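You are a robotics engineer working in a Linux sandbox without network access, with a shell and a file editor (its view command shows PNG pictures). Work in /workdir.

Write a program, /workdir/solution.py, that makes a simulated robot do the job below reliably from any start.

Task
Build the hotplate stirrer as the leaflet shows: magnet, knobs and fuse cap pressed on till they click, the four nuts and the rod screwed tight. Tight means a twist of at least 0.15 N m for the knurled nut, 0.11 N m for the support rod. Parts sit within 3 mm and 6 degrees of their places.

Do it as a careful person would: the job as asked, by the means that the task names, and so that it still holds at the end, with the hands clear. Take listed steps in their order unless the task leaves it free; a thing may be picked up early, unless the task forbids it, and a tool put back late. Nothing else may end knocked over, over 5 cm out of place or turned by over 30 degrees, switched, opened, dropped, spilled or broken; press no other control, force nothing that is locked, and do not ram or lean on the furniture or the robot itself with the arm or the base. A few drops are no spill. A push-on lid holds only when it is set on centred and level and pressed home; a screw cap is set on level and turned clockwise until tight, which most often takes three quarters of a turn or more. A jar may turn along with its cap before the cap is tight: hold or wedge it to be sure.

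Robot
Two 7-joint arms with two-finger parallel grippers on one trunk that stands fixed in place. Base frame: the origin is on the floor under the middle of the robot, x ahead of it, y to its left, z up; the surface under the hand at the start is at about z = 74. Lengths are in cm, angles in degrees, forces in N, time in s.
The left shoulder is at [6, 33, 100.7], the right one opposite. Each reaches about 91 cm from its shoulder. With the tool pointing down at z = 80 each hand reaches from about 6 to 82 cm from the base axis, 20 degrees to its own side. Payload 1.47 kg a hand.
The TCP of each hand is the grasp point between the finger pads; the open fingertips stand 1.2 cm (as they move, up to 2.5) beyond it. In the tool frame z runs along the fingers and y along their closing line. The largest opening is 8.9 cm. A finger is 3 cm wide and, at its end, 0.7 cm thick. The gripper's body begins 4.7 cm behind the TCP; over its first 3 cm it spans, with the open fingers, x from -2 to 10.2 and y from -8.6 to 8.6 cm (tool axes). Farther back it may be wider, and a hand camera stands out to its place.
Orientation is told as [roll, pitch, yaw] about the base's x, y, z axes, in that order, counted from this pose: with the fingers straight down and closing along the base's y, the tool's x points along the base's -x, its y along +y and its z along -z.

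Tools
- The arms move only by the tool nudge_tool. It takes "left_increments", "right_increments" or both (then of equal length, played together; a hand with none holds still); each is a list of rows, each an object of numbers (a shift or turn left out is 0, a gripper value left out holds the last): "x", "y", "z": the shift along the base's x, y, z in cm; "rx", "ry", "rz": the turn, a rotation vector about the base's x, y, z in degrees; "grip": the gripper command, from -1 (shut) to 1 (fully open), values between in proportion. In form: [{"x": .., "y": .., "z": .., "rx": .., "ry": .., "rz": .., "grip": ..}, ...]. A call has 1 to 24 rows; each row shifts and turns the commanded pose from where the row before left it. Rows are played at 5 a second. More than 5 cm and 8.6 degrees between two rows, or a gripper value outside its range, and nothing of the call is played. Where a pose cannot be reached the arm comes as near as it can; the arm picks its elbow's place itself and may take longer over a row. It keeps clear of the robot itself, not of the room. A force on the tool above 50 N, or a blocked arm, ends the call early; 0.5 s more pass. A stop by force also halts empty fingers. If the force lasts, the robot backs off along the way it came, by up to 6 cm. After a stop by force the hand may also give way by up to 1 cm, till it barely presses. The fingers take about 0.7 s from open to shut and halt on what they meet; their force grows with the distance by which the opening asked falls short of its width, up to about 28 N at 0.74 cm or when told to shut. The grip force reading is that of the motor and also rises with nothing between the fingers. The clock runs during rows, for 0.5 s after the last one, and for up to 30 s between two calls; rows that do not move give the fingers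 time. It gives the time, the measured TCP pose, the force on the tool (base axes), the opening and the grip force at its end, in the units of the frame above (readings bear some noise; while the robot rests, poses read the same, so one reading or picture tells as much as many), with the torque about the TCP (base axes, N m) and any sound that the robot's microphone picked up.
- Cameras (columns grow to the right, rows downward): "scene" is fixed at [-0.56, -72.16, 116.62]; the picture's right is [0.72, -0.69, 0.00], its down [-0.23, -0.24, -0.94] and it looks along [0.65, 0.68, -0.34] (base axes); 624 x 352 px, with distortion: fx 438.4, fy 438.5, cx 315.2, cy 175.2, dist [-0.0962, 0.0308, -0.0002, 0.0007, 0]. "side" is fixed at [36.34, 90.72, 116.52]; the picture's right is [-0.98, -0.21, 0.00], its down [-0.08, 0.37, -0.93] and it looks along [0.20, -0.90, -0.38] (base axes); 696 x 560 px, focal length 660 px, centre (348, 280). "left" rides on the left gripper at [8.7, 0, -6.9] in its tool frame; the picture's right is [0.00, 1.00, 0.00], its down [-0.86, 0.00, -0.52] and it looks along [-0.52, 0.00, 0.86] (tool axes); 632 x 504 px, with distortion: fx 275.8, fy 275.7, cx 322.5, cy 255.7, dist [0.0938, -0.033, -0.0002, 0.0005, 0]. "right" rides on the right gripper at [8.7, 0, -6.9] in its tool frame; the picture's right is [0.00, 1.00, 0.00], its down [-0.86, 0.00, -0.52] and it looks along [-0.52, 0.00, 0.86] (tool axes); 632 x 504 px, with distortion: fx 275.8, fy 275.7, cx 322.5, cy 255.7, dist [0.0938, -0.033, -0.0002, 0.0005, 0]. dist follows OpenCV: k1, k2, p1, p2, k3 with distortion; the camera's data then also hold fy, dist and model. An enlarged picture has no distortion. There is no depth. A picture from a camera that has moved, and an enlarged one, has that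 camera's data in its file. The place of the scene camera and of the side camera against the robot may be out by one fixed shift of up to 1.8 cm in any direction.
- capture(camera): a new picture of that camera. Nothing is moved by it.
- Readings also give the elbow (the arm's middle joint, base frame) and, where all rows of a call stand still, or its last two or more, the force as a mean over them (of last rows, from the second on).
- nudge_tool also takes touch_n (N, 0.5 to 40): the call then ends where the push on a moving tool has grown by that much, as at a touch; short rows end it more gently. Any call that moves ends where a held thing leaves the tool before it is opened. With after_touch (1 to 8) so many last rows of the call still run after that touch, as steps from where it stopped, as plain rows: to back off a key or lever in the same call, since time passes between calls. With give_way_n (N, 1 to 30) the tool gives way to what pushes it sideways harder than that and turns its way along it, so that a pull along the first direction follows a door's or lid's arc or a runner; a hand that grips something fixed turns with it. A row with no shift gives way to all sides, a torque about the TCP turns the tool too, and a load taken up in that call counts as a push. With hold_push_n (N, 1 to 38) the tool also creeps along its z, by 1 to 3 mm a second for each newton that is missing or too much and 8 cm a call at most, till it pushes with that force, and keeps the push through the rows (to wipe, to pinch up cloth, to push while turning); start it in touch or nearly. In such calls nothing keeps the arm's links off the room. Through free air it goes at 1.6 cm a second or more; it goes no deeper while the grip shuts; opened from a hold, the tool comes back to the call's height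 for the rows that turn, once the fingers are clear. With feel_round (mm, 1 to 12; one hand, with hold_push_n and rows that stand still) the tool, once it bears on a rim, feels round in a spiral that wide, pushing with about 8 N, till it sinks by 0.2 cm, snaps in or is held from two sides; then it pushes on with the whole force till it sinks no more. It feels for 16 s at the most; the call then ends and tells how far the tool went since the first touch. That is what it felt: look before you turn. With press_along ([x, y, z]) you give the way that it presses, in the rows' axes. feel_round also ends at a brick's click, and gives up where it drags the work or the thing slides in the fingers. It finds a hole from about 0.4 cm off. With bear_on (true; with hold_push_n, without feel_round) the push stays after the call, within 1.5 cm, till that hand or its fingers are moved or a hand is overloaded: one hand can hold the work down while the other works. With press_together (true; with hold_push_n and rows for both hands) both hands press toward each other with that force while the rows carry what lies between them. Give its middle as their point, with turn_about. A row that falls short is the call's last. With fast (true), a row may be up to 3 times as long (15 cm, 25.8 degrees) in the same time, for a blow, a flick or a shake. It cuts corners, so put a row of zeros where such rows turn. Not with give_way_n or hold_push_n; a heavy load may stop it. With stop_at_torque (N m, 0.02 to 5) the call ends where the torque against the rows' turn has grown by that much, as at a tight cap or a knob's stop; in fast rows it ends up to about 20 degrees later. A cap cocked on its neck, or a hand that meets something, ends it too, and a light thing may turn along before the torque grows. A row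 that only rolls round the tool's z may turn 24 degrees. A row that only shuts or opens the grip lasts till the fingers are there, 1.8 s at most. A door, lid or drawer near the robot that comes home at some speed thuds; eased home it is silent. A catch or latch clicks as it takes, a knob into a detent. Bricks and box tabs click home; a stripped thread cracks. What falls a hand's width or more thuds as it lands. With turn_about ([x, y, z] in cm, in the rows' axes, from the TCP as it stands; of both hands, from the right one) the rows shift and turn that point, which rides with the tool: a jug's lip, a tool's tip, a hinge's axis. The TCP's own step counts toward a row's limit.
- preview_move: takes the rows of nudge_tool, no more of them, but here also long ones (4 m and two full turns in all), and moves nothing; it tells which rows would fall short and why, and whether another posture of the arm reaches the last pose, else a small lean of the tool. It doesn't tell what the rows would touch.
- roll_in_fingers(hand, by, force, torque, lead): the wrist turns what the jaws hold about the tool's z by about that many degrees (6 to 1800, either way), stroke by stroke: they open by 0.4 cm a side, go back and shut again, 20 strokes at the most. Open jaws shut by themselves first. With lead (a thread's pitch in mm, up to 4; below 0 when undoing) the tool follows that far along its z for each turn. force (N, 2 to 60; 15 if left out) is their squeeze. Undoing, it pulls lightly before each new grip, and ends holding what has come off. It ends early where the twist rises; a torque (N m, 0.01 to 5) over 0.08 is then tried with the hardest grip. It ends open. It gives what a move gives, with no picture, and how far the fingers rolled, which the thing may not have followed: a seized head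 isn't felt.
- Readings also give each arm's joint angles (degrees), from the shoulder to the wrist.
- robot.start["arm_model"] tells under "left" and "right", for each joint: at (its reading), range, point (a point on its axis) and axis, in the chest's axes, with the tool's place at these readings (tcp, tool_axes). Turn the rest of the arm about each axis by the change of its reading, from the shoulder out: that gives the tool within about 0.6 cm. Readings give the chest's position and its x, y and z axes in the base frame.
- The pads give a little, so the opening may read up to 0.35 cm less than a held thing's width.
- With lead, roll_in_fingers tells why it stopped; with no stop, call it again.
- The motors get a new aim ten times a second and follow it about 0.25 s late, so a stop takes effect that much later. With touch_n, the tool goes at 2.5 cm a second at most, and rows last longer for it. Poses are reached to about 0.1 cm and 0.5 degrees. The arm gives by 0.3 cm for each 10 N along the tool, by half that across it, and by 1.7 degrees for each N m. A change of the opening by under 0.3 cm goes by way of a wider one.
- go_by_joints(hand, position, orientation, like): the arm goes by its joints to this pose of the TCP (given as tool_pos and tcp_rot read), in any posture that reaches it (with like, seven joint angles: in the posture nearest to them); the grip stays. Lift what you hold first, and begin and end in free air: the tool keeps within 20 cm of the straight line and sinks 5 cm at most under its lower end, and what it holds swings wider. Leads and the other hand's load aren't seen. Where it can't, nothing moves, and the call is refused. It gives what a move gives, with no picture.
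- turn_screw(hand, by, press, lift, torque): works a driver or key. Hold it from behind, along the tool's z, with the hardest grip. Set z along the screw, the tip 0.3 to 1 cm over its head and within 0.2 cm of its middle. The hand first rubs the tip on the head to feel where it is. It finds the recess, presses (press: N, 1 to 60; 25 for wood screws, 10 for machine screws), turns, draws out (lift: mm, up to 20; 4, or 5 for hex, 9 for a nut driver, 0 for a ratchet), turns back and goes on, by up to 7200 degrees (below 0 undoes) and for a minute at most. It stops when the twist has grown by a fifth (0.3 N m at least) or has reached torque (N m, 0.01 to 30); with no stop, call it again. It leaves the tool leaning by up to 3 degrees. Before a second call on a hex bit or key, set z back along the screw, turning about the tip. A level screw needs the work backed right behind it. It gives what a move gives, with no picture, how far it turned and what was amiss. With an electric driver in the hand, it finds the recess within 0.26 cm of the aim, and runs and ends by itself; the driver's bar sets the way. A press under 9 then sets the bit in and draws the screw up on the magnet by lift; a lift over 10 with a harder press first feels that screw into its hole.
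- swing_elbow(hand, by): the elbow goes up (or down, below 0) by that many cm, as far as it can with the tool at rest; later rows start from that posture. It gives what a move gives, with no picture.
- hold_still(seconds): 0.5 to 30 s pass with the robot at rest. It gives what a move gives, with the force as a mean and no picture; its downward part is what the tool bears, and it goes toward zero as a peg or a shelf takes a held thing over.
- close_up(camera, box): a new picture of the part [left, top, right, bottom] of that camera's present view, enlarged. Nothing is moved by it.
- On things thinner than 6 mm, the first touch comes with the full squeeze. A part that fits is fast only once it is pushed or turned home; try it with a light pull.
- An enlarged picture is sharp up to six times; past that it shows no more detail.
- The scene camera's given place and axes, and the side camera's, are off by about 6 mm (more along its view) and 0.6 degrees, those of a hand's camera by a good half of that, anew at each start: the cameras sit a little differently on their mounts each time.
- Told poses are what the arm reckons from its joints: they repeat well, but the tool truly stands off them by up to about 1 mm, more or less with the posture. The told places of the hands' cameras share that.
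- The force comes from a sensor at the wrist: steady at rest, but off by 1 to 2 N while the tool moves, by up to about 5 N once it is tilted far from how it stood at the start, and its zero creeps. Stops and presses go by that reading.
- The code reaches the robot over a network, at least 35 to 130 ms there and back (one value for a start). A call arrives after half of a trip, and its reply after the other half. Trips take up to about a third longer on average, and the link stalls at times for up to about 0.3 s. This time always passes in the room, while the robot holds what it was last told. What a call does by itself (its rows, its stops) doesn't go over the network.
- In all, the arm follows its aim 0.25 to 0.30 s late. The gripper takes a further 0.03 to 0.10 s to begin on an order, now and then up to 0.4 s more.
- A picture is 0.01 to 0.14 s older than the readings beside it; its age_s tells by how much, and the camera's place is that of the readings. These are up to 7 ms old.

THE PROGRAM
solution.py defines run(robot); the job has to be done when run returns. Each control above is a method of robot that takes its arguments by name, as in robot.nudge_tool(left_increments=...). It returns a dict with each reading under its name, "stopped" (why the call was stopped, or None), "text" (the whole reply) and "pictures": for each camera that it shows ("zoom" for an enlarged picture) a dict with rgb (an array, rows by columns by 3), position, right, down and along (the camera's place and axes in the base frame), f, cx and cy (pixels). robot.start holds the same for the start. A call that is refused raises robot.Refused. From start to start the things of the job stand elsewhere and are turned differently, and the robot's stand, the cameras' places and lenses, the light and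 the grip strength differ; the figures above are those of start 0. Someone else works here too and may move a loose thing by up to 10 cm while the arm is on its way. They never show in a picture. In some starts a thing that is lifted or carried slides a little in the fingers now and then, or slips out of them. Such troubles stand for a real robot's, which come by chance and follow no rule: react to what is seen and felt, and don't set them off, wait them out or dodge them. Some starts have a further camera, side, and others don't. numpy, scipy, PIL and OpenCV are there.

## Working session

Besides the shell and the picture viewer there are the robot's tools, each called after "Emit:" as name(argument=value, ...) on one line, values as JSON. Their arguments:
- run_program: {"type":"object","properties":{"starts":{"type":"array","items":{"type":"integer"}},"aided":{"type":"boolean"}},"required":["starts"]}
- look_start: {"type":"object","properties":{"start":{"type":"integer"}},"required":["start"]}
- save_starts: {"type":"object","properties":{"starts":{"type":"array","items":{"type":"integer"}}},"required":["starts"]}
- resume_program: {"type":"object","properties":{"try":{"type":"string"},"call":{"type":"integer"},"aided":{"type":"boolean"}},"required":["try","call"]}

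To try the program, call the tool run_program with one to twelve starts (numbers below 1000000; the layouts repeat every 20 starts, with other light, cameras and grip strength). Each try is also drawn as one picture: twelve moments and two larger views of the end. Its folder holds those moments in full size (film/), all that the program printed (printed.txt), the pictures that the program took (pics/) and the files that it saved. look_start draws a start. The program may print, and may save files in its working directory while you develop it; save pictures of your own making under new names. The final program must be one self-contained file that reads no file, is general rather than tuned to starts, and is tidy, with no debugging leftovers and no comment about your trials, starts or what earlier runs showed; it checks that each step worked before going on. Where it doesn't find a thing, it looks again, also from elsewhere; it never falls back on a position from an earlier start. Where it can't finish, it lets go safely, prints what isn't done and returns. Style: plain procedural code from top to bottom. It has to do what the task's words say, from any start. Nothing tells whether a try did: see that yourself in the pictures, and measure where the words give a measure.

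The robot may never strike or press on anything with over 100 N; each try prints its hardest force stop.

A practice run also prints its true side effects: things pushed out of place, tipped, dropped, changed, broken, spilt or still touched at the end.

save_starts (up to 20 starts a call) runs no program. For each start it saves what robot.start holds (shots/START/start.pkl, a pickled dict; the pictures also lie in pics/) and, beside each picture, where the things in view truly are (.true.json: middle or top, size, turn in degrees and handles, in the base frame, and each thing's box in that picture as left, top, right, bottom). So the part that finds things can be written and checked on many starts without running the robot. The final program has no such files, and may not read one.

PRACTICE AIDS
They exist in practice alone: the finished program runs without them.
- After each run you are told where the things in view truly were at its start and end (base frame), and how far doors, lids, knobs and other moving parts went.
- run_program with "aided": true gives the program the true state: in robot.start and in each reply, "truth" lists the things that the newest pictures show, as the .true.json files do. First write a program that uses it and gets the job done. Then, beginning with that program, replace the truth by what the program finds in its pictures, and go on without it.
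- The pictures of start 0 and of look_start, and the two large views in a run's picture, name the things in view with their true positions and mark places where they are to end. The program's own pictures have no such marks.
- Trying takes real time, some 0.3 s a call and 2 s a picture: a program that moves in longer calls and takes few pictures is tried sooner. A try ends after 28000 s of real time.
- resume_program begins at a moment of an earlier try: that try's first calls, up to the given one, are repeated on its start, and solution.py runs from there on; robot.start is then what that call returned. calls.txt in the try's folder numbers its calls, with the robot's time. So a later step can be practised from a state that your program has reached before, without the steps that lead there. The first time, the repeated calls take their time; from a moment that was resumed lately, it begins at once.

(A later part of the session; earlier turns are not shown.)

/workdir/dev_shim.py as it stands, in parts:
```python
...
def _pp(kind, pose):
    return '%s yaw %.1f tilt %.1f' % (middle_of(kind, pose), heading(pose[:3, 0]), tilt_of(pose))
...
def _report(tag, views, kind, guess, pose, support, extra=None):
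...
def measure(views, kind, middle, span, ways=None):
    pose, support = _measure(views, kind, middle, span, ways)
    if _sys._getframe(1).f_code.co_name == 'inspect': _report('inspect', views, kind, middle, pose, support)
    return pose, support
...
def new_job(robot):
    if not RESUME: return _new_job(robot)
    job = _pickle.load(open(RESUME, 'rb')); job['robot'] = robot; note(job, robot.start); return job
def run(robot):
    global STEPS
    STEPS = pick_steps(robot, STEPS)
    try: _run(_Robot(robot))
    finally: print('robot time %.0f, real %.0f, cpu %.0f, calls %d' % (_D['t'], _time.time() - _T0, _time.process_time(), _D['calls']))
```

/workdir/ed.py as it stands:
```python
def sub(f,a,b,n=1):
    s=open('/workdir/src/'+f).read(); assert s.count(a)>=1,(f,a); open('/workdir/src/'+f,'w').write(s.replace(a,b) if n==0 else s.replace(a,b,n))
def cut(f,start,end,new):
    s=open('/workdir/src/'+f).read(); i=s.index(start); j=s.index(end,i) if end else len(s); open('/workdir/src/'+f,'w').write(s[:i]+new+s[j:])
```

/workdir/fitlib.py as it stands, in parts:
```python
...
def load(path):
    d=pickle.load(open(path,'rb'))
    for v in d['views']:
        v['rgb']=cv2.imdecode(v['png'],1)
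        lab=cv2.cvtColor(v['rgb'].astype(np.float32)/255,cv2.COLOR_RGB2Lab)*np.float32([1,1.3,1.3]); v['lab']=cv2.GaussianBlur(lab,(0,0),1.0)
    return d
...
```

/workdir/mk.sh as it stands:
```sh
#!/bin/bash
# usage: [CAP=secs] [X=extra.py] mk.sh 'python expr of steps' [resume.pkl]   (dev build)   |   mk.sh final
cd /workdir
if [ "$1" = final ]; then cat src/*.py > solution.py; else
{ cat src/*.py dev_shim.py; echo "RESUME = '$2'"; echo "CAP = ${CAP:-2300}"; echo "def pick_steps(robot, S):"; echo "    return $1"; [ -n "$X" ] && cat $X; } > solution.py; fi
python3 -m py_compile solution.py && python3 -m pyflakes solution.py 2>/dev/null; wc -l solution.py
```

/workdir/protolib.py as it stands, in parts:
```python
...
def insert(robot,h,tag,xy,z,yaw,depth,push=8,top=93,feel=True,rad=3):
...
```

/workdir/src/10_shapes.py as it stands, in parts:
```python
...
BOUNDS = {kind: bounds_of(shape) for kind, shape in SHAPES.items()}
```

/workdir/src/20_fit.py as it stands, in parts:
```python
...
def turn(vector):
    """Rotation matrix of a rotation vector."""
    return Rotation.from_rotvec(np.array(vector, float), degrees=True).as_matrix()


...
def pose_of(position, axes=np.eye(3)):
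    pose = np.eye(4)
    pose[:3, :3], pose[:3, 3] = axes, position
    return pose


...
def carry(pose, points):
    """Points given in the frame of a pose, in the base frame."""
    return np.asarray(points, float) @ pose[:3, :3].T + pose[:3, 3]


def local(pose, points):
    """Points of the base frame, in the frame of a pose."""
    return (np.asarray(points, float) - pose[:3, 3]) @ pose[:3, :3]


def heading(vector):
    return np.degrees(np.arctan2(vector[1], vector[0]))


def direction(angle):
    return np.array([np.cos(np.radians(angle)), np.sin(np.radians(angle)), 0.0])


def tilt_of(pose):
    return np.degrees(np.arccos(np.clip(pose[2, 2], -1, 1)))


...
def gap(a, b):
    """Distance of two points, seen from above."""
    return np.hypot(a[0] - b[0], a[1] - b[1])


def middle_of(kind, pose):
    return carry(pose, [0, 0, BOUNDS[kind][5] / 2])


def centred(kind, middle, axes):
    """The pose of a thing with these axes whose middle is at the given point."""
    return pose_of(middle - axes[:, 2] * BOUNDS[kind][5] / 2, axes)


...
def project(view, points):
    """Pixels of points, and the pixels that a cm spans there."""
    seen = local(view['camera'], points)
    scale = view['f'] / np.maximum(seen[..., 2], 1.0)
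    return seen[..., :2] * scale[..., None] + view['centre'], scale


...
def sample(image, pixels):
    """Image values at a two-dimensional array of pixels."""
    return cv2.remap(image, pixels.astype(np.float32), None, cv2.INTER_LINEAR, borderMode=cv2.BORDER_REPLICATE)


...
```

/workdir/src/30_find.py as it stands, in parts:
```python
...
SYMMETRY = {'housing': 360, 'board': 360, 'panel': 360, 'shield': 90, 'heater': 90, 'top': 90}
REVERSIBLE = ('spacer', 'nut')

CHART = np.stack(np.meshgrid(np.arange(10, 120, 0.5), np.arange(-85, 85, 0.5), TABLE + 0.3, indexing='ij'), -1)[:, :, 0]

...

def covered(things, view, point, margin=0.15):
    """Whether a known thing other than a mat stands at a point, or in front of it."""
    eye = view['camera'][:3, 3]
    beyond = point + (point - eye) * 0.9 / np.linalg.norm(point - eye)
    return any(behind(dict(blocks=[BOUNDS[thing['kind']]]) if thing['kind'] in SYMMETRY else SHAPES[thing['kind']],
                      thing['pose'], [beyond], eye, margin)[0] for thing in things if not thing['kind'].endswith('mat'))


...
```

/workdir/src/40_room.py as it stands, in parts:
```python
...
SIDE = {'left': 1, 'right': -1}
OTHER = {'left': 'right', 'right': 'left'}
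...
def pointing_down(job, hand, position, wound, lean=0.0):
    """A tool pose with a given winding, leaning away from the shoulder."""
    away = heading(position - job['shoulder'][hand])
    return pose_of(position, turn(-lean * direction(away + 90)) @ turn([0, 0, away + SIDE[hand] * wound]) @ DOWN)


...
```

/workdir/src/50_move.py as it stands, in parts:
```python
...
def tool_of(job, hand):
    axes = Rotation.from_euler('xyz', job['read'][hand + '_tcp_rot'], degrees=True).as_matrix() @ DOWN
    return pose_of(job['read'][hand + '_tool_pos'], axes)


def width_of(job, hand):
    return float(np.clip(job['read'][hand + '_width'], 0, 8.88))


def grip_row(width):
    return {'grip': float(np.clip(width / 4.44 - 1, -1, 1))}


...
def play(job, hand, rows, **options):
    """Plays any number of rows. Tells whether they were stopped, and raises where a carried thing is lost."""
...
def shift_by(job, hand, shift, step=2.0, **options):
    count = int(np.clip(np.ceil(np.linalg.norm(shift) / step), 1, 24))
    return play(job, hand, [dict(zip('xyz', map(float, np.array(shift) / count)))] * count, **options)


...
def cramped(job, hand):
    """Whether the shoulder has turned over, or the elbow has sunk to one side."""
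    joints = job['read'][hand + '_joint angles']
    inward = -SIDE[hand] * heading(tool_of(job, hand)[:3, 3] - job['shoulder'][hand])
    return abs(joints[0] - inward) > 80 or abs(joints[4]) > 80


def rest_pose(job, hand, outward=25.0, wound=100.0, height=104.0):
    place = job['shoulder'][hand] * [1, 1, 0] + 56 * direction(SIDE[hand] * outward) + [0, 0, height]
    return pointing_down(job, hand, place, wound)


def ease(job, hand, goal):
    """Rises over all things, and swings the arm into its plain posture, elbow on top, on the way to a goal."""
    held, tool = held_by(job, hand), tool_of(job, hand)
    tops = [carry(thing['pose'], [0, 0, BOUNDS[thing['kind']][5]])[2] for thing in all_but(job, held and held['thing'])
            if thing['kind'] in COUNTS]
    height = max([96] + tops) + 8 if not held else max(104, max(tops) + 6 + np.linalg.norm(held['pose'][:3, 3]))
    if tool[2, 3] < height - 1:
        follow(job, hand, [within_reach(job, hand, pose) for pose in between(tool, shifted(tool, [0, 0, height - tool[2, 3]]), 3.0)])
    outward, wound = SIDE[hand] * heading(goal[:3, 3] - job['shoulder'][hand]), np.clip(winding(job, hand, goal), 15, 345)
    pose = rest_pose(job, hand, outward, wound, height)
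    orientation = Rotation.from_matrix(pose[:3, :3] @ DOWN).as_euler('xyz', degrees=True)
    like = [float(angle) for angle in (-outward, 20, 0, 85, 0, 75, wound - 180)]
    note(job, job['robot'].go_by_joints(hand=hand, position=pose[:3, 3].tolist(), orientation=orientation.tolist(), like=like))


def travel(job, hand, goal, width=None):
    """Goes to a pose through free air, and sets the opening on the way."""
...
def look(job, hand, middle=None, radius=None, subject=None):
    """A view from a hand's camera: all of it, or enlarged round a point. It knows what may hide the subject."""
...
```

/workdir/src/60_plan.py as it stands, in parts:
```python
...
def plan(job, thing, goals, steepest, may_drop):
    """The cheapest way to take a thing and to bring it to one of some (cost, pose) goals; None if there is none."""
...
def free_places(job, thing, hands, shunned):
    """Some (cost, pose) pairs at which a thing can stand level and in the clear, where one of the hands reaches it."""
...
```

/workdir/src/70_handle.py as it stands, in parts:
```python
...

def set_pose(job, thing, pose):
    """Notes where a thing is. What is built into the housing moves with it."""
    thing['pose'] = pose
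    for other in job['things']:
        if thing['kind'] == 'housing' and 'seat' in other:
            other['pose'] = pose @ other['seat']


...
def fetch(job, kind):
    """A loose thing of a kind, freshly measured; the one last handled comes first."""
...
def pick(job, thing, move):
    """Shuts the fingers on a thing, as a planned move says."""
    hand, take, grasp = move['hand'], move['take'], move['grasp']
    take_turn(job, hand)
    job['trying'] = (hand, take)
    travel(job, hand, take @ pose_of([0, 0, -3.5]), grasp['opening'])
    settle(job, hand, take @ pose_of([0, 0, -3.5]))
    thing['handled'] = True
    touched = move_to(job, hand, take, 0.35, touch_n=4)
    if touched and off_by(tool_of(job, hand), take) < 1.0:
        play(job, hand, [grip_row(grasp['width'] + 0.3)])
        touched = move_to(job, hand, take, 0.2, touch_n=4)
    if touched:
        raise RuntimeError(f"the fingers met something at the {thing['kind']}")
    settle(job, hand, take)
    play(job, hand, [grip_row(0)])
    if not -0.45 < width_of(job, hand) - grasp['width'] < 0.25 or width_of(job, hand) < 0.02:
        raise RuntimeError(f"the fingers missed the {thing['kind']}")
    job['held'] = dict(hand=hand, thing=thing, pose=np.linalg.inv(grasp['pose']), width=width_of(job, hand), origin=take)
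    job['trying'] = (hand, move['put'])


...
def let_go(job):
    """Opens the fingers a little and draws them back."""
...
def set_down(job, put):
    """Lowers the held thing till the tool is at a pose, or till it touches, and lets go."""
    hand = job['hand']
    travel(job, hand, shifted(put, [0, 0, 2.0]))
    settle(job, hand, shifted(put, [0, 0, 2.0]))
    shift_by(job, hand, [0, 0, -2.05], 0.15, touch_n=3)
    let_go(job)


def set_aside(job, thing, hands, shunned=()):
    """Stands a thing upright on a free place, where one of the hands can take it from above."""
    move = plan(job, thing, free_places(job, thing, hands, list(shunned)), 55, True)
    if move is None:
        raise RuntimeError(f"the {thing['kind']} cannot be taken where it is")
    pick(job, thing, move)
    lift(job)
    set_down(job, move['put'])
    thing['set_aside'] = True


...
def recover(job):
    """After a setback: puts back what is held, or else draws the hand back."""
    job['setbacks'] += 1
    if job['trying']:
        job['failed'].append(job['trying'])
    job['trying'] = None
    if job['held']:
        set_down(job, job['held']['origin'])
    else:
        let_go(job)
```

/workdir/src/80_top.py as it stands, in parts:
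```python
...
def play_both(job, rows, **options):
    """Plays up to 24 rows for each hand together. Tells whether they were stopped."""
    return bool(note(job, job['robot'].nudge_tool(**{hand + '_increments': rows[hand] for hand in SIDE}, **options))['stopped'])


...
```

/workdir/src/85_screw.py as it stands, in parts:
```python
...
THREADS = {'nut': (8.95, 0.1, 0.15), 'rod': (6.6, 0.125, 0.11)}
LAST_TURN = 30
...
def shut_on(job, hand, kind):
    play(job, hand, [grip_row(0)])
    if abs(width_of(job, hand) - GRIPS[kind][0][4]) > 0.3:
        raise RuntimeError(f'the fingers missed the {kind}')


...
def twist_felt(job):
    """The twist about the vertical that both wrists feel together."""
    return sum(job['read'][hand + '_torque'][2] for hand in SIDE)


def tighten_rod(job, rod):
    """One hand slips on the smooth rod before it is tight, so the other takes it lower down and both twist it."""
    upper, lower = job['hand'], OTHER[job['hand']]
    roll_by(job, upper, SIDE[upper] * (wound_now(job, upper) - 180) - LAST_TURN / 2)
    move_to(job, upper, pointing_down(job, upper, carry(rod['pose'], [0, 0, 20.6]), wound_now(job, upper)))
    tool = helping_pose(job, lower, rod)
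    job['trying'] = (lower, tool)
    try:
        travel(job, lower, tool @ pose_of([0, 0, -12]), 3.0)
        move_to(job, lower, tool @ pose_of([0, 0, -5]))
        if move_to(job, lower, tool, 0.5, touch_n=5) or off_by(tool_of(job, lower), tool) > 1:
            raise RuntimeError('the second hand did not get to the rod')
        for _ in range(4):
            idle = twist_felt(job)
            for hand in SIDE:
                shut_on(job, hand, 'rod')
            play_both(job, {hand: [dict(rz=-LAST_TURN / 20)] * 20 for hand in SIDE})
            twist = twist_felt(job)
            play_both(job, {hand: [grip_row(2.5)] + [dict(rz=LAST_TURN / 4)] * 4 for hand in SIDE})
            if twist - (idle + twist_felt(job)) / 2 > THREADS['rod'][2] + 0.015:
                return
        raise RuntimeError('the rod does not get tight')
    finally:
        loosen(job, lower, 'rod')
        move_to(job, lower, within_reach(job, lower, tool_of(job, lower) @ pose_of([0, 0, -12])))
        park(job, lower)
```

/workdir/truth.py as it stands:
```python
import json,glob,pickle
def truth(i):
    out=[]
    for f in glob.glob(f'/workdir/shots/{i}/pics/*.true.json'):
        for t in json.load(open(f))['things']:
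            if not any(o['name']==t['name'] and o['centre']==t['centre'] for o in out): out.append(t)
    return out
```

```bash
cd /workdir; cat runs/019*/printed.txt | head -40 | cut -c1-250;  cat runs/020*/trace.txt | head -40 | sed -E 's/ q\[[^]]*\]//g' | cut -c1-300; grep -rh -B6 -A6 "fwd 409.3" runs/*/printed.txt | cut -c1-220
```

```text
tq 0.08 step 1.5 381.6 [66.46, -5.48, 98.49] [0.1, 0.0, -0.9] F [0.3, 0.4, -0.2] T [-0.07, 0.04, -0.02] 0.97 21.9 stopped in row 8
tq 0.08 step 6.0 386.2 [66.46, -5.48, 98.5] [0.1, 0.0, -2.1] F [0.5, 0.5, -0.1] T [-0.05, 0.05, 0.03] 0.97 21.9 stopped in row 4
tq 0.08 step 20.0 390.3 [66.46, -5.48, 98.51] [0.1, 0.0, -3.6] F [0.3, 0.1, -0.1] T [-0.05, 0.04, 0.01] 1.0 22.0 stopped in row 3
tq 0.10 step 1.5 397.7 [66.43, -5.49, 98.54] [0.1, 0.1, -8.4] F [0.1, -0.1, 0.1] T [0.0, 0.05, 0.07] 1.0 22.2 
tq 0.10 step 6.0 405.1 [66.4, -5.61, 98.51] [-0.2, -0.2, -62.2] F [-4.6, -4.5, 0.8] T [-0.1, 0.07, 0.09] 0.97 21.7 
tq 0.10 step 20.0 410.9 [66.54, -5.54, 98.51] [0.4, -0.1, -10.3] F [2.2, 2.0, -0.2] T [-0.07, 0.0, -0.03] 1.0 21.6 stopped in row 3
tq 0.12 step 1.5 418.8 [66.41, -5.52, 98.51] [0.1, 0.0, -8.3] F [0.0, 0.6, -0.1] T [-0.05, 0.08, 0.07] 1.0 21.3 
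tq 0.12 step 6.0 426.3 [66.38, -5.62, 98.53] [0.0, 0.1, -62.3] F [-1.6, -1.7, 0.3] T [-0.1, 0.09, 0.08] 0.97 21.9 
tq 0.12 step 20.0 433.0 [66.3, -5.45, 98.45] [0.1, -0.1, -70.3] F [-2.6, -2.0, 0.7] T [-0.05, 0.13, 0.05] 1.0 21.9 
tq 0.14 step 1.5 441.2 [66.39, -5.49, 98.45] [0.2, -0.3, -8.3] F [0.2, -0.5, 0.0] T [-0.16, 0.09, 0.06] 1.0 22.2 
tq 0.14 step 6.0 448.7 [66.36, -5.52, 98.45] [0.2, 0.0, -62.2] F [-1.8, -2.0, 0.1] T [-0.13, 0.13, 0.07] 0.97 21.4 
tq 0.14 step 20.0 454.3 [66.33, -5.53, 98.43] [0.2, -0.2, -70.7] F [-3.2, -2.0, 0.6] T [-0.12, 0.19, 0.04] 1.0 21.8 
tq 0.16 step 1.5 462.0 [66.35, -5.5, 98.52] [0.3, -0.2, -7.6] F [0.3, 0.2, 0.0] T [-0.13, 0.02, 0.06] 1.0 22.2 
tq 0.16 step 6.0 469.1 [66.33, -5.46, 98.45] [-0.1, -0.2, -62.1] F [-4.0, -2.2, 0.8] T [-0.11, 0.13, 0.05] 0.97 22.0 
tq 0.16 step 20.0 475.5 [66.33, -5.49, 98.42] [0.1, -0.1, -70.3] F [-3.4, -1.9, 0.1] T [-0.07, 0.09, 0.05] 1.0 22.2 
tq 0.20 step 1.5 482.4 [66.38, -5.46, 98.47] [0.0, 0.1, -8.0] F [-1.8, -1.8, 0.3] T [-0.07, 0.07, 0.07] 1.0 21.7 
tq 0.20 step 6.0 489.4 [66.32, -5.54, 98.43] [0.2, 0.1, -62.6] F [-2.3, -2.8, 0.7] T [-0.14, 0.09, 0.06] 0.97 21.6 
tq 0.20 step 20.0 494.9 [66.35, -5.57, 98.43] [0.1, 0.0, -70.1] F [-1.5, -1.4, 0.1] T [-0.06, 0.17, 0.05] 1.0 21.5 
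roll 0.12 time_s: 508.3
left_tool_pos: [56.83, 56.76, 104.06]
left_tcp_rot: [0.0, 0.2, 104.8]
left_ft_force: [0.2, 0.2, 1.1]
left_mean force: [0.21, 0.05, 1.11]
left_torque: [-0.03, 0.03, 0.0]
left_width: 8.88
left_finger_force: 0.0
left_joint angles: [5.6, 20.3, -38.6, 83.3, 12.9, 80.9, -108.5]
left_elbow: [20.31, 34.91, 126.81]
right_tool_pos: [66.29, -5.43, 98.41]
right_tcp_rot: [-0.2, 0.1, -170.4]
right_ft_force: [0.3, 0.5, -0.1]
right_mean force: [0.03, 0.32, -0.02]
right_torque: [-0.08, 0.04, -0.02]
right_width: 1.65
right_finger_force: 0.0
right_joint angles: [24.8, 43.0, -0.5, 52.4, 0.5, 84.5, 14.7]
right_elbow: [27.61, -23.09, 118.59]
chest position: [-0.0, 0.01, 100.71]
chest axes: [[1.0, 0.0, 0.0], [0.0, 1.0, 0.0], [0.0, 0.0, 1.0]]
fingers rolled: 180.0
[1 379 5]    . nudge 4  r [66.3, -5.53, 103.57] [0.0, 0.1, 9.6] F[0.3, 0.2, -0.1] T[-0.03, 0.04, 0.0] w1.67/0  
[2 384 11]    . nudge 20  r [56.74, -56.68, 106.54] [0.3, 0.1, -55.2] F[0.3, 0.4, -0.1] T[-0.06, 0.04, 0.0] w1.67/0  
[3 385 12]    . nudge 2  r [56.78, -56.65, 103.94] [-0.2, 0.0, -54.7] F[0.4, 0.2, 0.1] T[-0.04, 0.06, 0.0] w1.67/0  
[4 386 13]    . nudge 1  l [56.83, 56.76, 104.06] [0.0, 0.2, 104.8] F[0.38, 0.19, 0.47] T[-0.02, 0.09, 0.01] w8.88/0  
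[5 386 15] 70 120 0 22.83672504186469 96.44854930047389 2.0
[6 391 22]    . nudge 21  l [62.47, 1.14, 84.25] [-0.1, 69.9, 119.9] F[-0.2, -1.6, -0.8] T[0.0, -0.06, 0.18] w8.88/0  
[6 391 22] ease left
[7 394 25]    . nudge 9  l [62.36, 1.17, 109.01] [-0.1, 69.8, 119.9] F[0.3, -1.8, -1.3] T[-0.06, -0.08, 0.14] w8.88/0  
[8 397 28]    . go_by 0 {'hand': 'left', 'position': [54.8, 5.5, 109.0], 'orientation': [0.0, 0.0, 67.0]} l [54.75, 5.43, 108.96] [0.0, -0.1, 66.9] F[0.5, 0.6, 0.5] T[-0.09, 0.07, 0.02] w8.88/0  
[9 400 32]    . nudge 13  l [62.47, 1.19, 84.39] [-0.2, 70.0, 119.8] F[0.1, -1.9, -1.0] T[-0.03, -0.06, 0.17] w8.88/0  
[11 400 34] 70 120 180 22.836725041864682 276.44854930047387 2.0
[11 400 34] 45 110 0 16.773804663156582 121.45674055226759 1.4162950903902283
[11 400 34] 45 110 180 16.773804663156582 301.45674055226755 2.0
[11 400 34] ease left
[12 403 37]    . nudge 9  l [62.4, 1.15, 108.97] [-0.3, 69.8, 119.7] F[-0.3, -1.6, -1.0] T[-0.03, -0.08, 0.18] w8.88/0  
[13 408 43]    . go_by 0 {'hand': 'left', 'position': [54.7, 5.4, 109.0], 'orientation': [0.0, 0.0, -88.1]} l [54.65, 5.29, 109.03] [0.2, 0.1, -88.2] F[0.0, 0.4, 0.5] T[-0.05, 0.0, 0.0] w8.88/0  
[14 411 46]    . nudge 10  l [64.34, 0.01, 87.18] [-0.1, -45.0, -69.8] F[0.1, -0.6, 0.5] T[0.11, 0.05, 0.06] w8.88/0  
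fwd 387.8 931 [50.85, 6.53, 85.06] [0.0, -0.2, 119.8] F [-2.5, -1.7, 0.7] [-0.05, 0.06, 0.02] w 2.05 11.3 [60, 33, -23, 93, 15, 56, 92]  []
back 392.1 939 [50.85, 6.68, 85.11] [0.1, -0.2, 48.1] F [-1.7, 1.1, 0.9] [0.0, 0.05, 0.01] w 2.19 16.1 [18, 35, 29, 93, -19, 57, -175]  []
fwd 395.2 951 [50.82, 6.62, 85.0] [-0.1, -0.1, 119.6] F [-3.7, -1.0, 0.8] [0.0, 0.16, 0.01] w 2.05 12.7 [60, 33, -23, 94, 15, 56, 92]  []
back 399.8 963 [50.82, 6.69, 84.95] [-0.1, -0.1, 48.0] F [-1.6, 1.1, 0.6] [-0.07, 0.05, 0.02] w 2.19 15.0 [18, 35, 28, 93, -19, 57, -175]  []
fwd 403.2 981 [50.82, 6.58, 84.84] [0.0, -0.2, 119.7] F [-3.5, -1.6, 1.1] [-0.01, 0.03, 0.01] w 2.05 12.6 [59, 33, -21, 94, 14, 56, 93]  []
back 407.2 992 [50.81, 6.66, 84.88] [-0.1, 0.0, 48.4] F [-1.5, 0.8, 0.6] [-0.04, 0.05, 0.02] w 2.19 15.4 [18, 35, 29, 93, -19, 57, -175]  []
fwd 409.3 1005 [50.83, 6.44, 84.89] [-0.1, 0.0, -80.7] F [-0.5, 0.8, 0.8] [-0.03, 0.04, -0.01] w 2.05 12.0 [35, 32, 7, 94, -5, 55, -55] stopped in row 6 (right hand): the torque grew by the amount []
roll 457.1 1257 [50.83, 6.66, 84.85] [0.1, 0.0, -162.3] F [0.17, 0.21, 0.63] [-0.02, 0.01, 0.01] w 3.16 0.2 [38, 32, 4, 94, -2, 55, 25] the twist at the wrist rose to the torque asked for ['fingers rolled: 602.0', 'strok
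```

```bash
cd /workdir; grep -l "crack" runs/*/trace.txt runs/*/printed.txt; python3 - <<'EOF'
from ed import *
cut('85_screw.py', "        for _ in range(4):\n            idle", "        raise RuntimeError('the rod does not get tight')", '''        twists = []
        while len(twists) < 6:
            for hand in SIDE:
                shut_on(job, hand, 'rod')
            play_both(job, {hand: [dict(rz=-LAST_TURN / 20)] * 20 for hand in SIDE})
            loaded = twist_felt(job)
            play_both(job, {hand: [grip_row(2.5)] for hand in SIDE})
            twists.append(loaded - twist_felt(job))
            play_both(job, {hand: [dict(rz=LAST_TURN / 4)] * 4 for hand in SIDE})
            if len(twists) > 1 and max(twists) > THREADS['rod'][2] + 0.015:
                return
''')
sub('50_move.py', '''    joints = job['read'][hand + '_joint angles']
    inward = -SIDE[hand] * heading(tool_of(job, hand)[:3, 3] - job['shoulder'][hand])
    return abs(joints[0] - inward) > 80 or abs(joints[4]) > 80''', '''    joints, tool = job['read'][hand + '_joint angles'], tool_of(job, hand)
    inward = -SIDE[hand] * heading(tool[:3, 3] - job['shoulder'][hand])
    return abs(joints[0] - inward) > 80 or (abs(joints[4]) > 80 and tilt_of(tool) > 150)''')
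sub('50_move.py', '''    pose = rest_pose(job, hand, outward, wound, height)
''', '''    poses = [rest_pose(job, hand, angle, wound, height) for angle in (outward, outward / 2 + 12, 25)]
    pose = next((pose for pose in poses if gap(pose[:3, 3], tool_of(job, OTHER[hand])[:3, 3]) > 35), poses[-1])
''')
sub('50_move.py', '''    like = [float(angle) for angle in (-outward, 20,''', '''    like = [float(angle) for angle in (-SIDE[hand] * heading(pose[:3, 3] - job['shoulder'][hand]), 20,''')
sub('70_handle.py', "width=width_of(job, hand), origin=take)", "width=width_of(job, hand))\n    job['held']['origin'] = take @ job['held']['pose']")
sub('70_handle.py', "set_down(job, job['held']['origin'])", "set_down(job, job['held']['origin'] @ np.linalg.inv(job['held']['pose']))")
sub('70_handle.py', '''    shift_by(job, hand, [0, 0, -2.05], 0.15, touch_n=3)
    let_go(job)''', '''    shift_by(job, hand, [0, 0, -2.05], 0.15, touch_n=3)
    if job['held']['thing']['kind'] in ('rod', 'fuse') and tool_of(job, hand)[2, 3] > put[2, 3] + 0.4:
        play(job, hand, [{}] * 5, hold_push_n=4, press_along=[0, 0, -1], feel_round=3)
    let_go(job)''')
EOF
python3 - <<'EOF'
import sys; sys.path.insert(0,'/workdir')
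from truth import truth
for i in range(20):
    t=truth(i)
    it = t.values() if isinstance(t,dict) else t
    print(i, [(x['name'], round(x['tilt']), [round(v,1) for v in x['centre']]) for x in it if x.get('tilt',0)>8 and 'spacer' not in x['name']])
EOF
```

```text
0 []
1 []
2 [('stirrer motor', 12, [77.7, -15.2, 76.4]), ('red knob', 15, [42.5, -33.6, 75.3])]
3 []
4 [('blue knob', 23, [28.1, -22.9, 75.4])]
5 [('control panel', 10, [71.9, -32.5, 75.5]), ('fuse cap', 22, [39.1, 24.4, 75.3])]
6 []
7 [('circuit board', 9, [67.1, -51.0, 76.9]), ('red knob', 20, [47.9, -43.9, 75.3])]
8 [('red knob', 15, [82.6, -16.6, 75.2]), ('fuse cap', 89, [46.9, 27.5, 75.0])]
9 [('ring magnet', 12, [72.1, -15.1, 75.0])]
10 []
11 []
12 [('control panel', 9, [60.5, -33.7, 75.7]), ('blue knob', 15, [62.5, -20.8, 75.3])]
13 []
14 [('blue knob', 22, [65.4, -14.0, 75.4])]
15 [('red knob', 18, [55.2, -8.8, 75.3]), ('blue knob', 14, [42.3, -38.2, 75.2])]
16 [('stirrer motor', 15, [77.4, -12.6, 76.5])]
17 [('control panel', 9, [71.8, -44.3, 75.6]), ('blue knob', 18, [47.4, -53.3, 75.3])]
18 []
19 [('circuit board', 10, [56.3, -28.5, 76.9]), ('blue knob', 22, [43.1, -16.0, 75.4])]
```

```bash
cd /workdir; ls runs/*/fits/*_cap.jpg | head -20; ls runs/*/fits/*knob.jpg | head -8; cat fitlib.py; cat ds.py
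```

```text
runs/017_start107/fits/003_inspect_cap.jpg
runs/017_start115/fits/003_inspect_cap.jpg
runs/017_start115/fits/018_inspect_cap.jpg
runs/017_start115/fits/019_check_hold_cap.jpg
runs/017_start115/fits/021_seen_home_cap.jpg
runs/018_start107/fits/003_inspect_cap.jpg
runs/021_start107/fits/003_inspect_cap.jpg
runs/017_start101/fits/002_inspect_blueknob.jpg
runs/017_start115/fits/030_inspect_redknob.jpg
runs/017_start115/fits/031_inspect_redknob.jpg
runs/017_start115/fits/032_check_hold_redknob.jpg
runs/017_start115/fits/034_seen_home_redknob.jpg
runs/017_start115/fits/035_inspect_blueknob.jpg
runs/017_start115/fits/036_check_hold_redknob.jpg
runs/017_start115/fits/038_seen_home_redknob.jpg
import pickle, numpy as np, cv2, glob
src=''.join(open(f).read() for f in sorted(glob.glob('/workdir/src/*.py')))
exec(src)
np.set_printoptions(precision=2,suppress=True,linewidth=200)
def load(path):
    d=pickle.load(open(path,'rb'))
    for v in d['views']:
        v['rgb']=cv2.imdecode(v['png'],1)
        lab=cv2.cvtColor(v['rgb'].astype(np.float32)/255,cv2.COLOR_RGB2Lab)*np.float32([1,1.3,1.3]); v['lab']=cv2.GaussianBlur(lab,(0,0),1.0)
    return d
def draw(view,shape,pose,size=None):
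    im=(255*(view['rgb']/255.)**.7).astype(np.uint8)
    P,N,_=visible_edges(view,shape,pose)
    if len(P)>=3:
        off,cl=nearest_edges(view,P,N,shape['rough']); px,sc=project(view,P)
        for p,o,c,s in zip(px,off,cl,sc):
            cv2.circle(im,tuple(int(v) for v in np.round(p*8)),9,(0,255,0) if c>.5 and abs(o)<1.3*max(shape['rough'],.8/s) else (255,0,255),-1,cv2.LINE_AA,3)
    return im if size is None else cv2.resize(im,size,interpolation=cv2.INTER_AREA)
def save(name,ims): cv2.imwrite('/workdir/tmp/'+name,np.hstack(ims)[...,::-1])
import pickle, glob, json, numpy as np, os
from PIL import Image
from devlib import rot
STARTS=[0,1,2,4,7,8,10,11,13,14,15,16]
def loadpic(f):
    p=json.load(open(f[:-4]+'.json'))
    for k in ('position','right','down','along'): p[k]=np.array(p[k])
    p['rgb']=np.array(Image.open(f).convert('RGB')); p['file']=f
    return p
def files(s):
    d=f'/workdir/runs/008_start{s}'
    L=pickle.load(open(d+'/log.pkl','rb')); fs=sorted(glob.glob(d+'/pics/*_zoom.png'))
    assert len(L)==len(fs),(s,len(L),len(fs))
    return list(zip(L,fs))
def get(s,tag=None):
    out=[]
    for l,f in files(s):
        if tag is None or l['tag'] in (tag if isinstance(tag,(tuple,list)) else [tag]):
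            p=loadpic(f); p.update(l); p['R']=rot(*l['rot']); p['start']=s; out.append(p)
    return out
def truth(s): return pickle.load(open(f'/workdir/runs/008_start{s}/truth.pkl','rb'))
def sheet(ims,out='tmp/m.png',cols=3,scale=1.0,flip=True,labels=None):
    from PIL import ImageDraw
    h,w=[int(v*scale) for v in ims[0].shape[:2]]
    W=Image.new('RGB',(w*min(cols,len(ims)),h*((len(ims)+cols-1)//cols)))
    for i,a in enumerate(ims):
        m=Image.fromarray(a)
        if flip: m=m.rotate(180)
        k=min(w/m.width,h/m.height); m=m.resize((int(m.width*k),int(m.height*k)),Image.LANCZOS)
        if labels: ImageDraw.Draw(m).text((3,3),str(labels[i]),fill='yellow')
        W.paste(m,((i%cols)*w,(i//cols)*h))
    W.save(out)
```

```bash
cd /workdir; python3 - <<'EOF'
s=open('dev_shim.py').read()
s=s.replace("calls %d' % (_D['t'], _time.time() - _T0, _time.process_time(), _D['calls']))","calls %d, MB %d' % (_D['t'], _time.time() - _T0, _time.process_time(), _D['calls'], __import__('resource').getrusage(0).ru_maxrss / 1024))")
open('dev_shim.py','w').write(s)
EOF
cat > tmp/x3.py <<'EOF'
def _run(robot):
    job = new_job(robot)
    cap = fetch(job, 'cap')
    hand = job['hand']; middle = middle_of('cap', cap['pose'])
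    print('cap', _pp('cap', cap['pose']), cap['pose'][:3, 2])
    for wound, lean in ((20, 0), (100, 0), (180, 0), (260, 0), (340, 0), (20, 35)):
        travel(job, hand, pointing_down(job, hand, middle, wound, lean) @ pose_of([0, 0, -11]))
        _report('x', [look(job, hand, middle, 3.0, cap)], 'cap', middle, cap['pose'], 0)
    for kind in ('red knob',):
        fetch(job, kind)
EOF
X=tmp/x3.py CAP=300 ./mk.sh 'S[3:4]'
```

```text
1860 solution.py
```

Emit:
run_program(starts=[108], aided=true)

```text
start 108: the program ran to its end; ended at 101 s after 43 calls; force stops 0; side effects: none; picture: runs/023_start108/film.png
truly, at the start (base frame, cm): hotplate housing middle [57.8, 2.6, 78.7], turned -84.0 degrees; stirrer motor middle [67.2, -16.7, 76.6], turned -76.0 degrees; circuit board middle [66.8, -41.2, 76.9], turned -72.0 degrees; control panel middle [85.7, -32.3, 75.0], turned -102.0 degrees; fuse middle [61.0, 25.5, 76.2], turned -90.0 degrees; heat shield middle [56.5, 38.5, 76.7], turned -90.0 degrees; ceramic spacer middle [74.6, 7.5, 75.0], turned 82.0 degrees; ceramic spacer middle [77.5, -25.9, 75.6], turned 136.0 degrees; ceramic spacer middle [56.9, -23.9, 75.6], turned -70.0 degrees; ceramic spacer middle [45.7, -18.4, 75.0], turned 158.0 degrees; heater plate middle [73.5, 38.5, 76.9], turned -90.0 degrees; white top plate middle [73.5, 21.5, 77.4], turned -90.0 degrees; ring magnet middle [75.7, -16.9, 75.1], turned 119.0 degrees; red knob middle [82.6, -16.6, 75.2], turned 78.0 degrees; blue knob middle [49.2, -32.9, 75.5], turned 147.0 degrees; fuse cap middle [46.9, 27.5, 75.0], turned -81.0 degrees
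truly, at the end (base frame, cm): hotplate housing middle [57.8, 2.6, 78.7], turned -84.0 degrees; stirrer motor middle [67.2, -16.7, 76.6], turned -76.0 degrees; circuit board middle [66.8, -41.2, 76.9], turned -72.0 degrees; control panel middle [85.7, -32.3, 75.0], turned -102.0 degrees; fuse middle [61.0, 25.5, 76.2], turned -90.0 degrees; heat shield middle [56.5, 38.5, 76.7], turned -90.0 degrees; ceramic spacer middle [74.6, 7.5, 75.0], turned 82.0 degrees; ceramic spacer middle [77.5, -25.9, 75.6], turned 136.0 degrees; ceramic spacer middle [56.9, -23.9, 75.6], turned -70.0 degrees; ceramic spacer middle [45.7, -18.4, 75.0], turned 158.0 degrees; heater plate middle [73.5, 38.5, 76.9], turned -90.0 degrees; white top plate middle [73.5, 21.5, 77.4], turned -90.0 degrees; ring magnet middle [75.7, -16.9, 75.1], turned 119.0 degrees; red knob middle [82.6, -16.6, 75.2], turned 78.0 degrees; blue knob middle [49.2, -32.9, 75.5], turned 147.0 degrees; fuse cap middle [46.9, 27.5, 75.0], turned -81.0 degrees
cap [46.93 27.53 75.13] yaw -140.2 tilt 82.6 [-0.98 -0.13  0.13]
robot time 101, real 160, cpu 29, calls 43, MB 211
```

```bash
cd /workdir; ls runs/023_start108/fits; grep -v "   \." runs/023_start108/trace.txt | cut -c1-250; python3 - <<'EOF'
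from fitlib import *
ims=[]
for f in sorted(glob.glob('runs/023_start108/fits/*.pkl')):
    d=load(f)
    for v in d['views']:
        im=(255*(v['rgb']/255.)**.5).astype(np.uint8); ims.append(cv2.resize(im,(380,303),interpolation=cv2.INTER_AREA))
ims+= [ims[0]*0]*(-len(ims)%4)
cv2.imwrite('tmp/m.png',np.vstack([np.hstack(ims[i:i+4]) for i in range(0,len(ims),4)])[...,::-1])
EOF
```

```text
001.pkl
001_inspect_cap.jpg
002.pkl
002_x_cap.jpg
003.pkl
003_x_cap.jpg
004.pkl
004_x_cap.jpg
005.pkl
005_x_cap.jpg
006.pkl
006_x_cap.jpg
007.pkl
007_x_cap.jpg
008.pkl
008_inspect_redknob.jpg
[1 4 4] ease right
[18 27 60] survey plates mat(65,30) parts mat(65,-26) tray(92,57) tray(93,-54) leaflet(90,10) housing(58,2) top(74,21) shield(57,38) heater(73,38) rod(59,17) fuse(61,25) board(67,-41) panel(86,-33) magnet(76,-17) motor(67,-17) red knob(83,-17) blue k
[23 57 94] inspect #1 cap [46.93 27.53 75.13] yaw -140.2 tilt 82.6 support 0.87 moved [-0.18  0.1  -0.17] TRUE [46.9, 27.5, 75.0] 9 T89
[25 62 99] x #2 cap [46.93 27.53 75.13] yaw -140.2 tilt 82.6 support 0.00 moved [0. 0. 0.] TRUE [46.9, 27.5, 75.0] 9 T89
[27 65 105] x #3 cap [46.93 27.53 75.13] yaw -140.2 tilt 82.6 support 0.00 moved [0. 0. 0.] TRUE [46.9, 27.5, 75.0] 9 T89
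[29 68 109] x #4 cap [46.93 27.53 75.13] yaw -140.2 tilt 82.6 support 0.00 moved [0. 0. 0.] TRUE [46.9, 27.5, 75.0] 9 T89
[31 72 115] x #5 cap [46.93 27.53 75.13] yaw -140.2 tilt 82.6 support 0.00 moved [0. 0. 0.] TRUE [46.9, 27.5, 75.0] 9 T89
[33 75 119] x #6 cap [46.93 27.53 75.13] yaw -140.2 tilt 82.6 support 0.00 moved [0. 0. 0.] TRUE [46.9, 27.5, 75.0] 9 T89
[36 85 134] x #7 cap [46.93 27.53 75.13] yaw -140.2 tilt 82.6 support 0.00 moved [0. 0. 0.] TRUE [46.9, 27.5, 75.0] 9 T89
[37 89 140] ease left
[43 101 160] inspect #8 red knob [ 82.67 -16.78  75.29] yaw 1.0 tilt 14.8 support 0.99 moved [ 0.05  0.01 -0.01] TRUE [82.6, -16.6, 75.2] 168 T15
```

View /workdir/tmp/m.png

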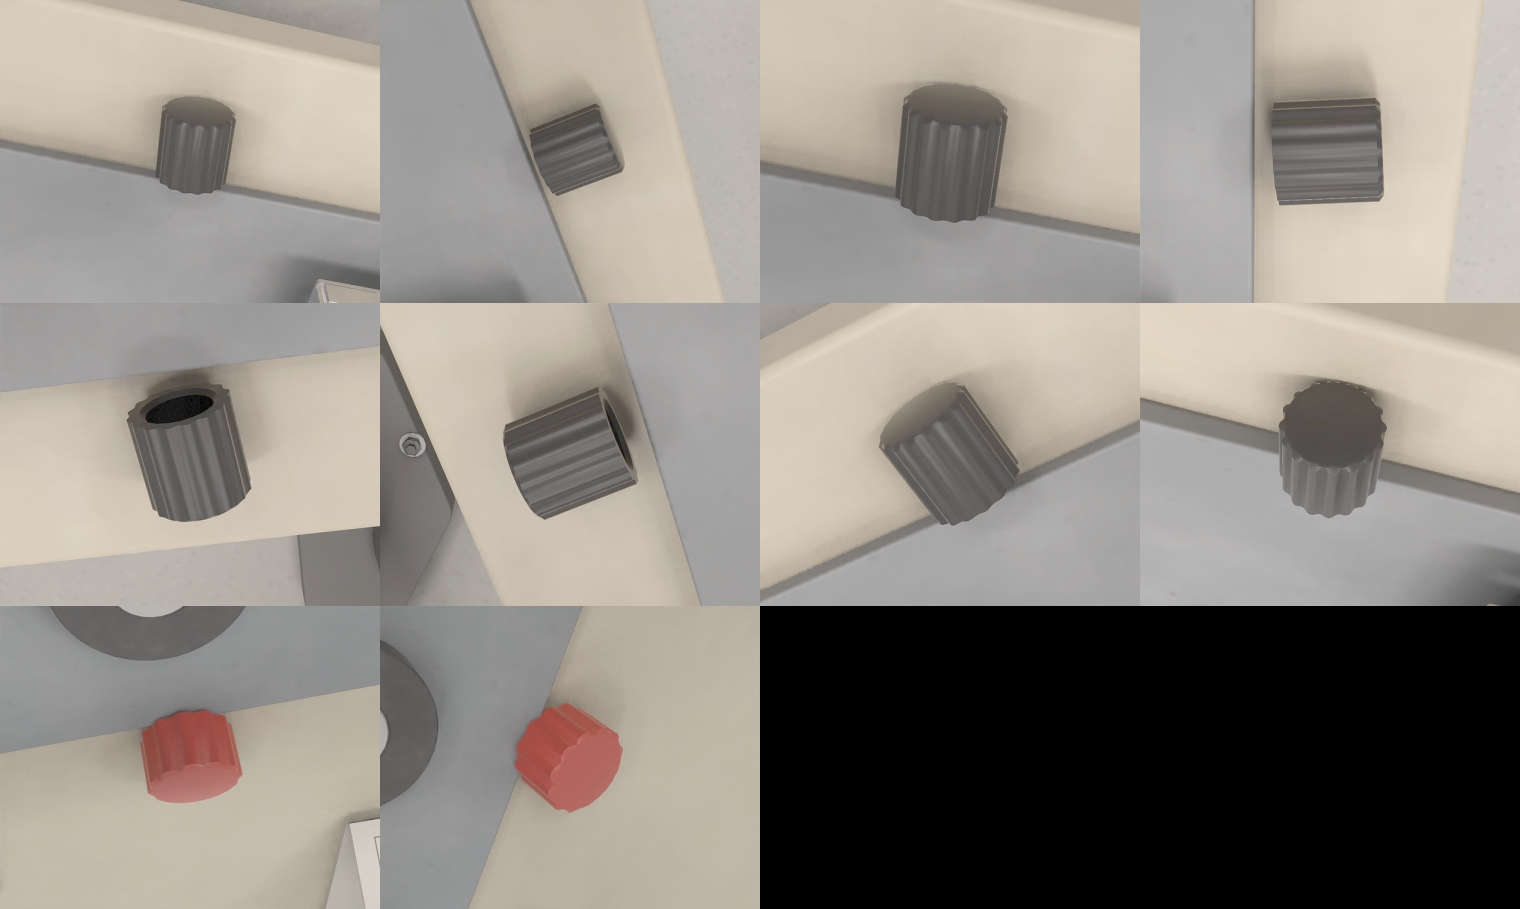

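```bash
cd /workdir; python3 - <<'EOF'
from ed import *
sub('30_find.py', "REVERSIBLE = ('spacer', 'nut')\n", "REVERSIBLE = ('spacer', 'nut')\nHOLLOW = ('cap', 'red knob', 'blue knob')\n")
sub('30_find.py', '''def covered(things''', '''def end_for_end(kind, pose):
    return centred(kind, middle_of(kind, pose), pose[:3, :3] @ turn([180, 0, 0]))


def right_way_round(views, kind, pose):
    """The pose of a hollow thing with its closed end as its top; the open end has a dark middle."""
    radius, height = BOUNDS[kind][[1, 5]]
    ends = [pose, end_for_end(kind, pose)]
    eyes = [(local(end, view['camera'][:3, 3]) - [0, 0, height], view, index) for view in views for index, end in enumerate(ends)]
    _, view, index = max(eyes, key=lambda eye: eye[0][2] / np.linalg.norm(eye[0]))
    circles = [[size * direction(way) + [0, 0, height] for way in range(0, 360, 15)] for size in (0.15, 0.85 * radius)]
    middle, rim = np.median(sample(view['lab'], project(view, carry(ends[index], circles))[0])[..., 0], 1)
    return ends[index if middle > 0.55 * rim else 1 - index]


def covered(things''')
sub('70_handle.py', "        set_pose(job, thing, pose)\n        return True", "        set_pose(job, thing, right_way_round(views, kind, pose) if kind in HOLLOW else pose)\n        return True")
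sub('70_handle.py', '''    move = plan(job, thing, free_places(job, thing, hands, list(shunned)), 55, True)
    if move is None:
        raise RuntimeError(f"the {thing['kind']} cannot be taken where it is")''', '''    kind, places = thing['kind'], free_places(job, thing, hands, list(shunned))
    if tilt_of(thing['pose']) > 130:
        # What stands on its head gets only as far as its side in one go.
        thing['pose'] = end_for_end(kind, thing['pose'])
        places = [(cost, centred(kind, carry(pose, [0, 0, BOUNDS[kind][1]]), pose[:3, :3] @ turn([0, 90, 0]))) for cost, pose in places]
    move = plan(job, thing, places, 55, True)
    if move is None:
        raise RuntimeError(f'the {kind} cannot be taken where it is')''')
EOF
cat > tmp/t_end.py <<'EOF'
import sys; sys.path.insert(0,'/workdir')
from fitlib import *
for f in sorted(glob.glob('/workdir/runs/0*/fits/*.pkl')):
    d=pickle.load(open(f,'rb'))
    if d['kind'] in HOLLOW and d['tag'] in ('inspect','x'):
        d=load(f); kind,pose,views=d['kind'],d['pose'],d['views']
        radius, height = BOUNDS[kind][[1, 5]]
        ends = [pose, end_for_end(kind, pose)]
        eyes = [(local(end, view['camera'][:3, 3]) - [0, 0, height], view, index) for view in views for index, end in enumerate(ends)]
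        e, view, index = max(eyes, key=lambda eye: eye[0][2] / np.linalg.norm(eye[0]))
        circles = [[size * direction(way) + [0, 0, height] for way in range(0, 360, 15)] for size in (0.15, 0.85 * radius)]
        m=np.median(sample(view['lab'], project(view, carry(ends[index], circles))[0])[..., 0], 1)
        print(f[14:],kind,'cos %.2f'%(e[2]/np.linalg.norm(e)),index,m,right_way_round(views,kind,pose)[:3,2])
EOF
python3 tmp/t_end.py
```

```text
017_start101/fits/002.pkl blue knob cos 0.90 0 [39.39 37.92] [-0.  0.  1.]
017_start107/fits/003.pkl cap cos 0.89 0 [13.95 13.82] [ 0. -0.  1.]
017_start115/fits/003.pkl cap cos 0.90 0 [14.88 14.86] [ 0. -0.  1.]
017_start115/fits/018.pkl cap cos 0.90 0 [13.61 13.91] [0. 0. 1.]
017_start115/fits/030.pkl red knob cos 0.81 0 [41.58 39.58] [-0.07  0.37  0.93]
017_start115/fits/031.pkl red knob cos 0.90 0 [41.32 39.86] [0. 0. 1.]
017_start115/fits/035.pkl blue knob cos 0.92 0 [39.52 35.9 ] [-0.24 -0.    0.97]
018_start107/fits/003.pkl cap cos 0.87 0 [25.93 20.89] [-0.08  0.05  1.  ]
021_start107/fits/003.pkl cap cos 0.86 0 [26.03 21.85] [-0.07  0.05  1.  ]
023_start108/fits/001.pkl cap cos 0.52 0 [15.37 18.63] [-0.98 -0.13  0.13]
023_start108/fits/002.pkl cap cos 0.52 0 [14.39 16.67] [-0.98 -0.13  0.13]
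023_start108/fits/003.pkl cap cos 0.12 0 [16.17 24.86] [-0.98 -0.13  0.13]
023_start108/fits/004.pkl cap cos 0.26 1 [0.65 8.15] [-0.98 -0.13  0.13]
023_start108/fits/005.pkl cap cos 0.03 1 [3.19 9.75] [-0.98 -0.13  0.13]
023_start108/fits/006.pkl cap cos 0.43 0 [18.79 19.72] [-0.98 -0.13  0.13]
023_start108/fits/007.pkl cap cos 0.92 0 [ 8.74 10.97] [-0.98 -0.13  0.13]
023_start108/fits/008.pkl red knob cos 0.58 0 [29.58 29.67] [ 0.26 -0.    0.97]
```

```bash
cd /workdir; python3 - <<'EOF'
import sys; sys.path.insert(0,'/workdir')
from truth import truth
for i in range(20):
    t=truth(i)
    it = t.values() if isinstance(t,dict) else t
    print(i, [(x['name'], round(x['tilt'])) for x in it if 1.5<x.get('tilt',0)<=11 or ('spacer' in x['name'] and x['tilt']>11)])
EOF
grep -h "inspect #" runs/017*/trace.txt runs/018*/trace.txt runs/021*/trace.txt | grep TRUE | awk '{print}' | sed -E 's/.*#[0-9]+ ([a-z ]+) \[.*tilt ([0-9.]+) support ([0-9.]+).* T([0-9]+)$/\1 \2 \4/' | awk '{t=$NF; e=$(NF-1); d=e-t; if (d<0) d=-d; if (d>1.5) print}'
```

```text
0 []
1 [('ceramic spacer', 90)]
2 []
3 [('control panel', 8), ('ceramic spacer', 90)]
4 [('circuit board', 7), ('control panel', 6), ('ceramic spacer', 90)]
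5 [('circuit board', 7), ('control panel', 10)]
6 [('control panel', 3)]
7 [('circuit board', 9), ('control panel', 4), ('ceramic spacer', 90)]
8 [('circuit board', 8), ('control panel', 4)]
9 [('circuit board', 4)]
10 [('control panel', 4), ('ceramic spacer', 90)]
11 [('ceramic spacer', 90)]
12 [('control panel', 9)]
13 []
14 [('control panel', 8)]
15 [('circuit board', 8), ('control panel', 6), ('ceramic spacer', 90)]
16 [('circuit board', 6)]
17 [('control panel', 9)]
18 [('control panel', 8)]
19 [('circuit board', 10)]
spacer 93.6 90
spacer 0.0 180
top 2.1 0
shield 2.6 0
spacer 90.8 0
spacer 94.2 90
spacer 0.0 180
top 2.4 32
top 4.2 32
top 9.1 32
top 3.9 32
top 13.8 32
top 18.5 32
top 10.1 32
top 12.0 32
top 9.0 32
top 7.9 32
top 0.0 32
top 8.4 32
top 5.3 32
top 2.8 32
shield 5.3 0
spacer 15.0 0
top 6.9 32
top 8.6 32
top 12.6 32
red knob 22.1 18
cap 5.1 0
cap 4.8 0
```

```bash
cd /workdir; grep "inspect #" runs/017*/trace.txt runs/018*/trace.txt runs/021*/trace.txt | grep "spacer\|shield" | grep "tilt 90.8\|tilt 15.0\|tilt 5.3\|tilt 2.6" | cut -c1-220
```

```text
runs/017_start102/trace.txt:[36 86 174] inspect #3 shield [49.38 40.41 76.63] yaw 1.3 tilt 2.6 support 0.74 moved [-0.19  0.    0.39] TRUE [49.4, 40.3, 76.7] 2 T0
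runs/017_start102/trace.txt:[62 132 256] inspect #10 spacer [40.46 37.76 72.81] yaw -179.3 tilt 90.8 support 0.43 moved [ 1.32  3.09 -2.99] TRUE [44.2, -14.8, 75.6] 38 T0
runs/017_start113/trace.txt:[41 92 186] inspect #3 shield [55.3  33.84 77.25] yaw 4.1 tilt 5.3 support 0.59 moved [-0.    0.08  0.7 ] TRUE [55.3, 33.7, 76.7] 4 T0
runs/017_start113/trace.txt:[114 209 413] inspect #18 spacer [ 80.68 -22.04  75.45] yaw 120.0 tilt 15.0 support 0.69 moved [-0.4   0.27 -0.35] TRUE [80.5, -21.9, 75.6] 134 T0
```

```bash
cd /workdir; python3 - <<'EOF'
import cv2, numpy as np
fs=['runs/017_start102/fits/003_inspect_shield.jpg','runs/017_start113/fits/003_inspect_shield.jpg','runs/017_start113/fits/018_inspect_spacer.jpg','runs/021_start107/fits/003_inspect_cap.jpg']
ims=[cv2.imread(f) for f in fs]
cv2.imwrite('tmp/m.png',np.vstack([np.hstack(ims[:2]),np.hstack(ims[2:])]))
EOF
cat > tmp/t_remeasure.py <<'EOF'
import sys; sys.path.insert(0,'/workdir')
from fitlib import *
for f in sys.argv[1:]:
    d=load(f); pose,s=measure(d['views'],d['kind'],d['guess'],2.0)
    print(f,d['kind'],middle_of(d['kind'],pose),'tilt %.1f yaw %.1f s %.2f'%(tilt_of(pose),heading(pose[:3,0]),s),d['truth'] and d['truth']['centre'])
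EOF
python3 tmp/t_remeasure.py runs/017_start102/fits/003.pkl runs/017_start113/fits/003.pkl runs/017_start113/fits/018.pkl runs/021_start107/fits/003.pkl
```

```text
runs/017_start102/fits/003.pkl shield [49.38 40.41 76.63] tilt 2.6 yaw 1.3 s 0.73 [49.4, 40.3, 76.7]
runs/017_start113/fits/003.pkl shield [55.27 33.83 76.74] tilt 0.0 yaw 4.3 s 0.63 [55.3, 33.7, 76.7]
runs/017_start113/fits/018.pkl spacer [ 80.56 -21.9   75.44] tilt 0.0 yaw -0.0 s 0.63 [80.5, -21.9, 75.6]
runs/021_start107/fits/003.pkl cap [ 50.39 -12.53  74.93] tilt 0.0 yaw -0.1 s 0.97 [50.3, -12.5, 75.0]
```

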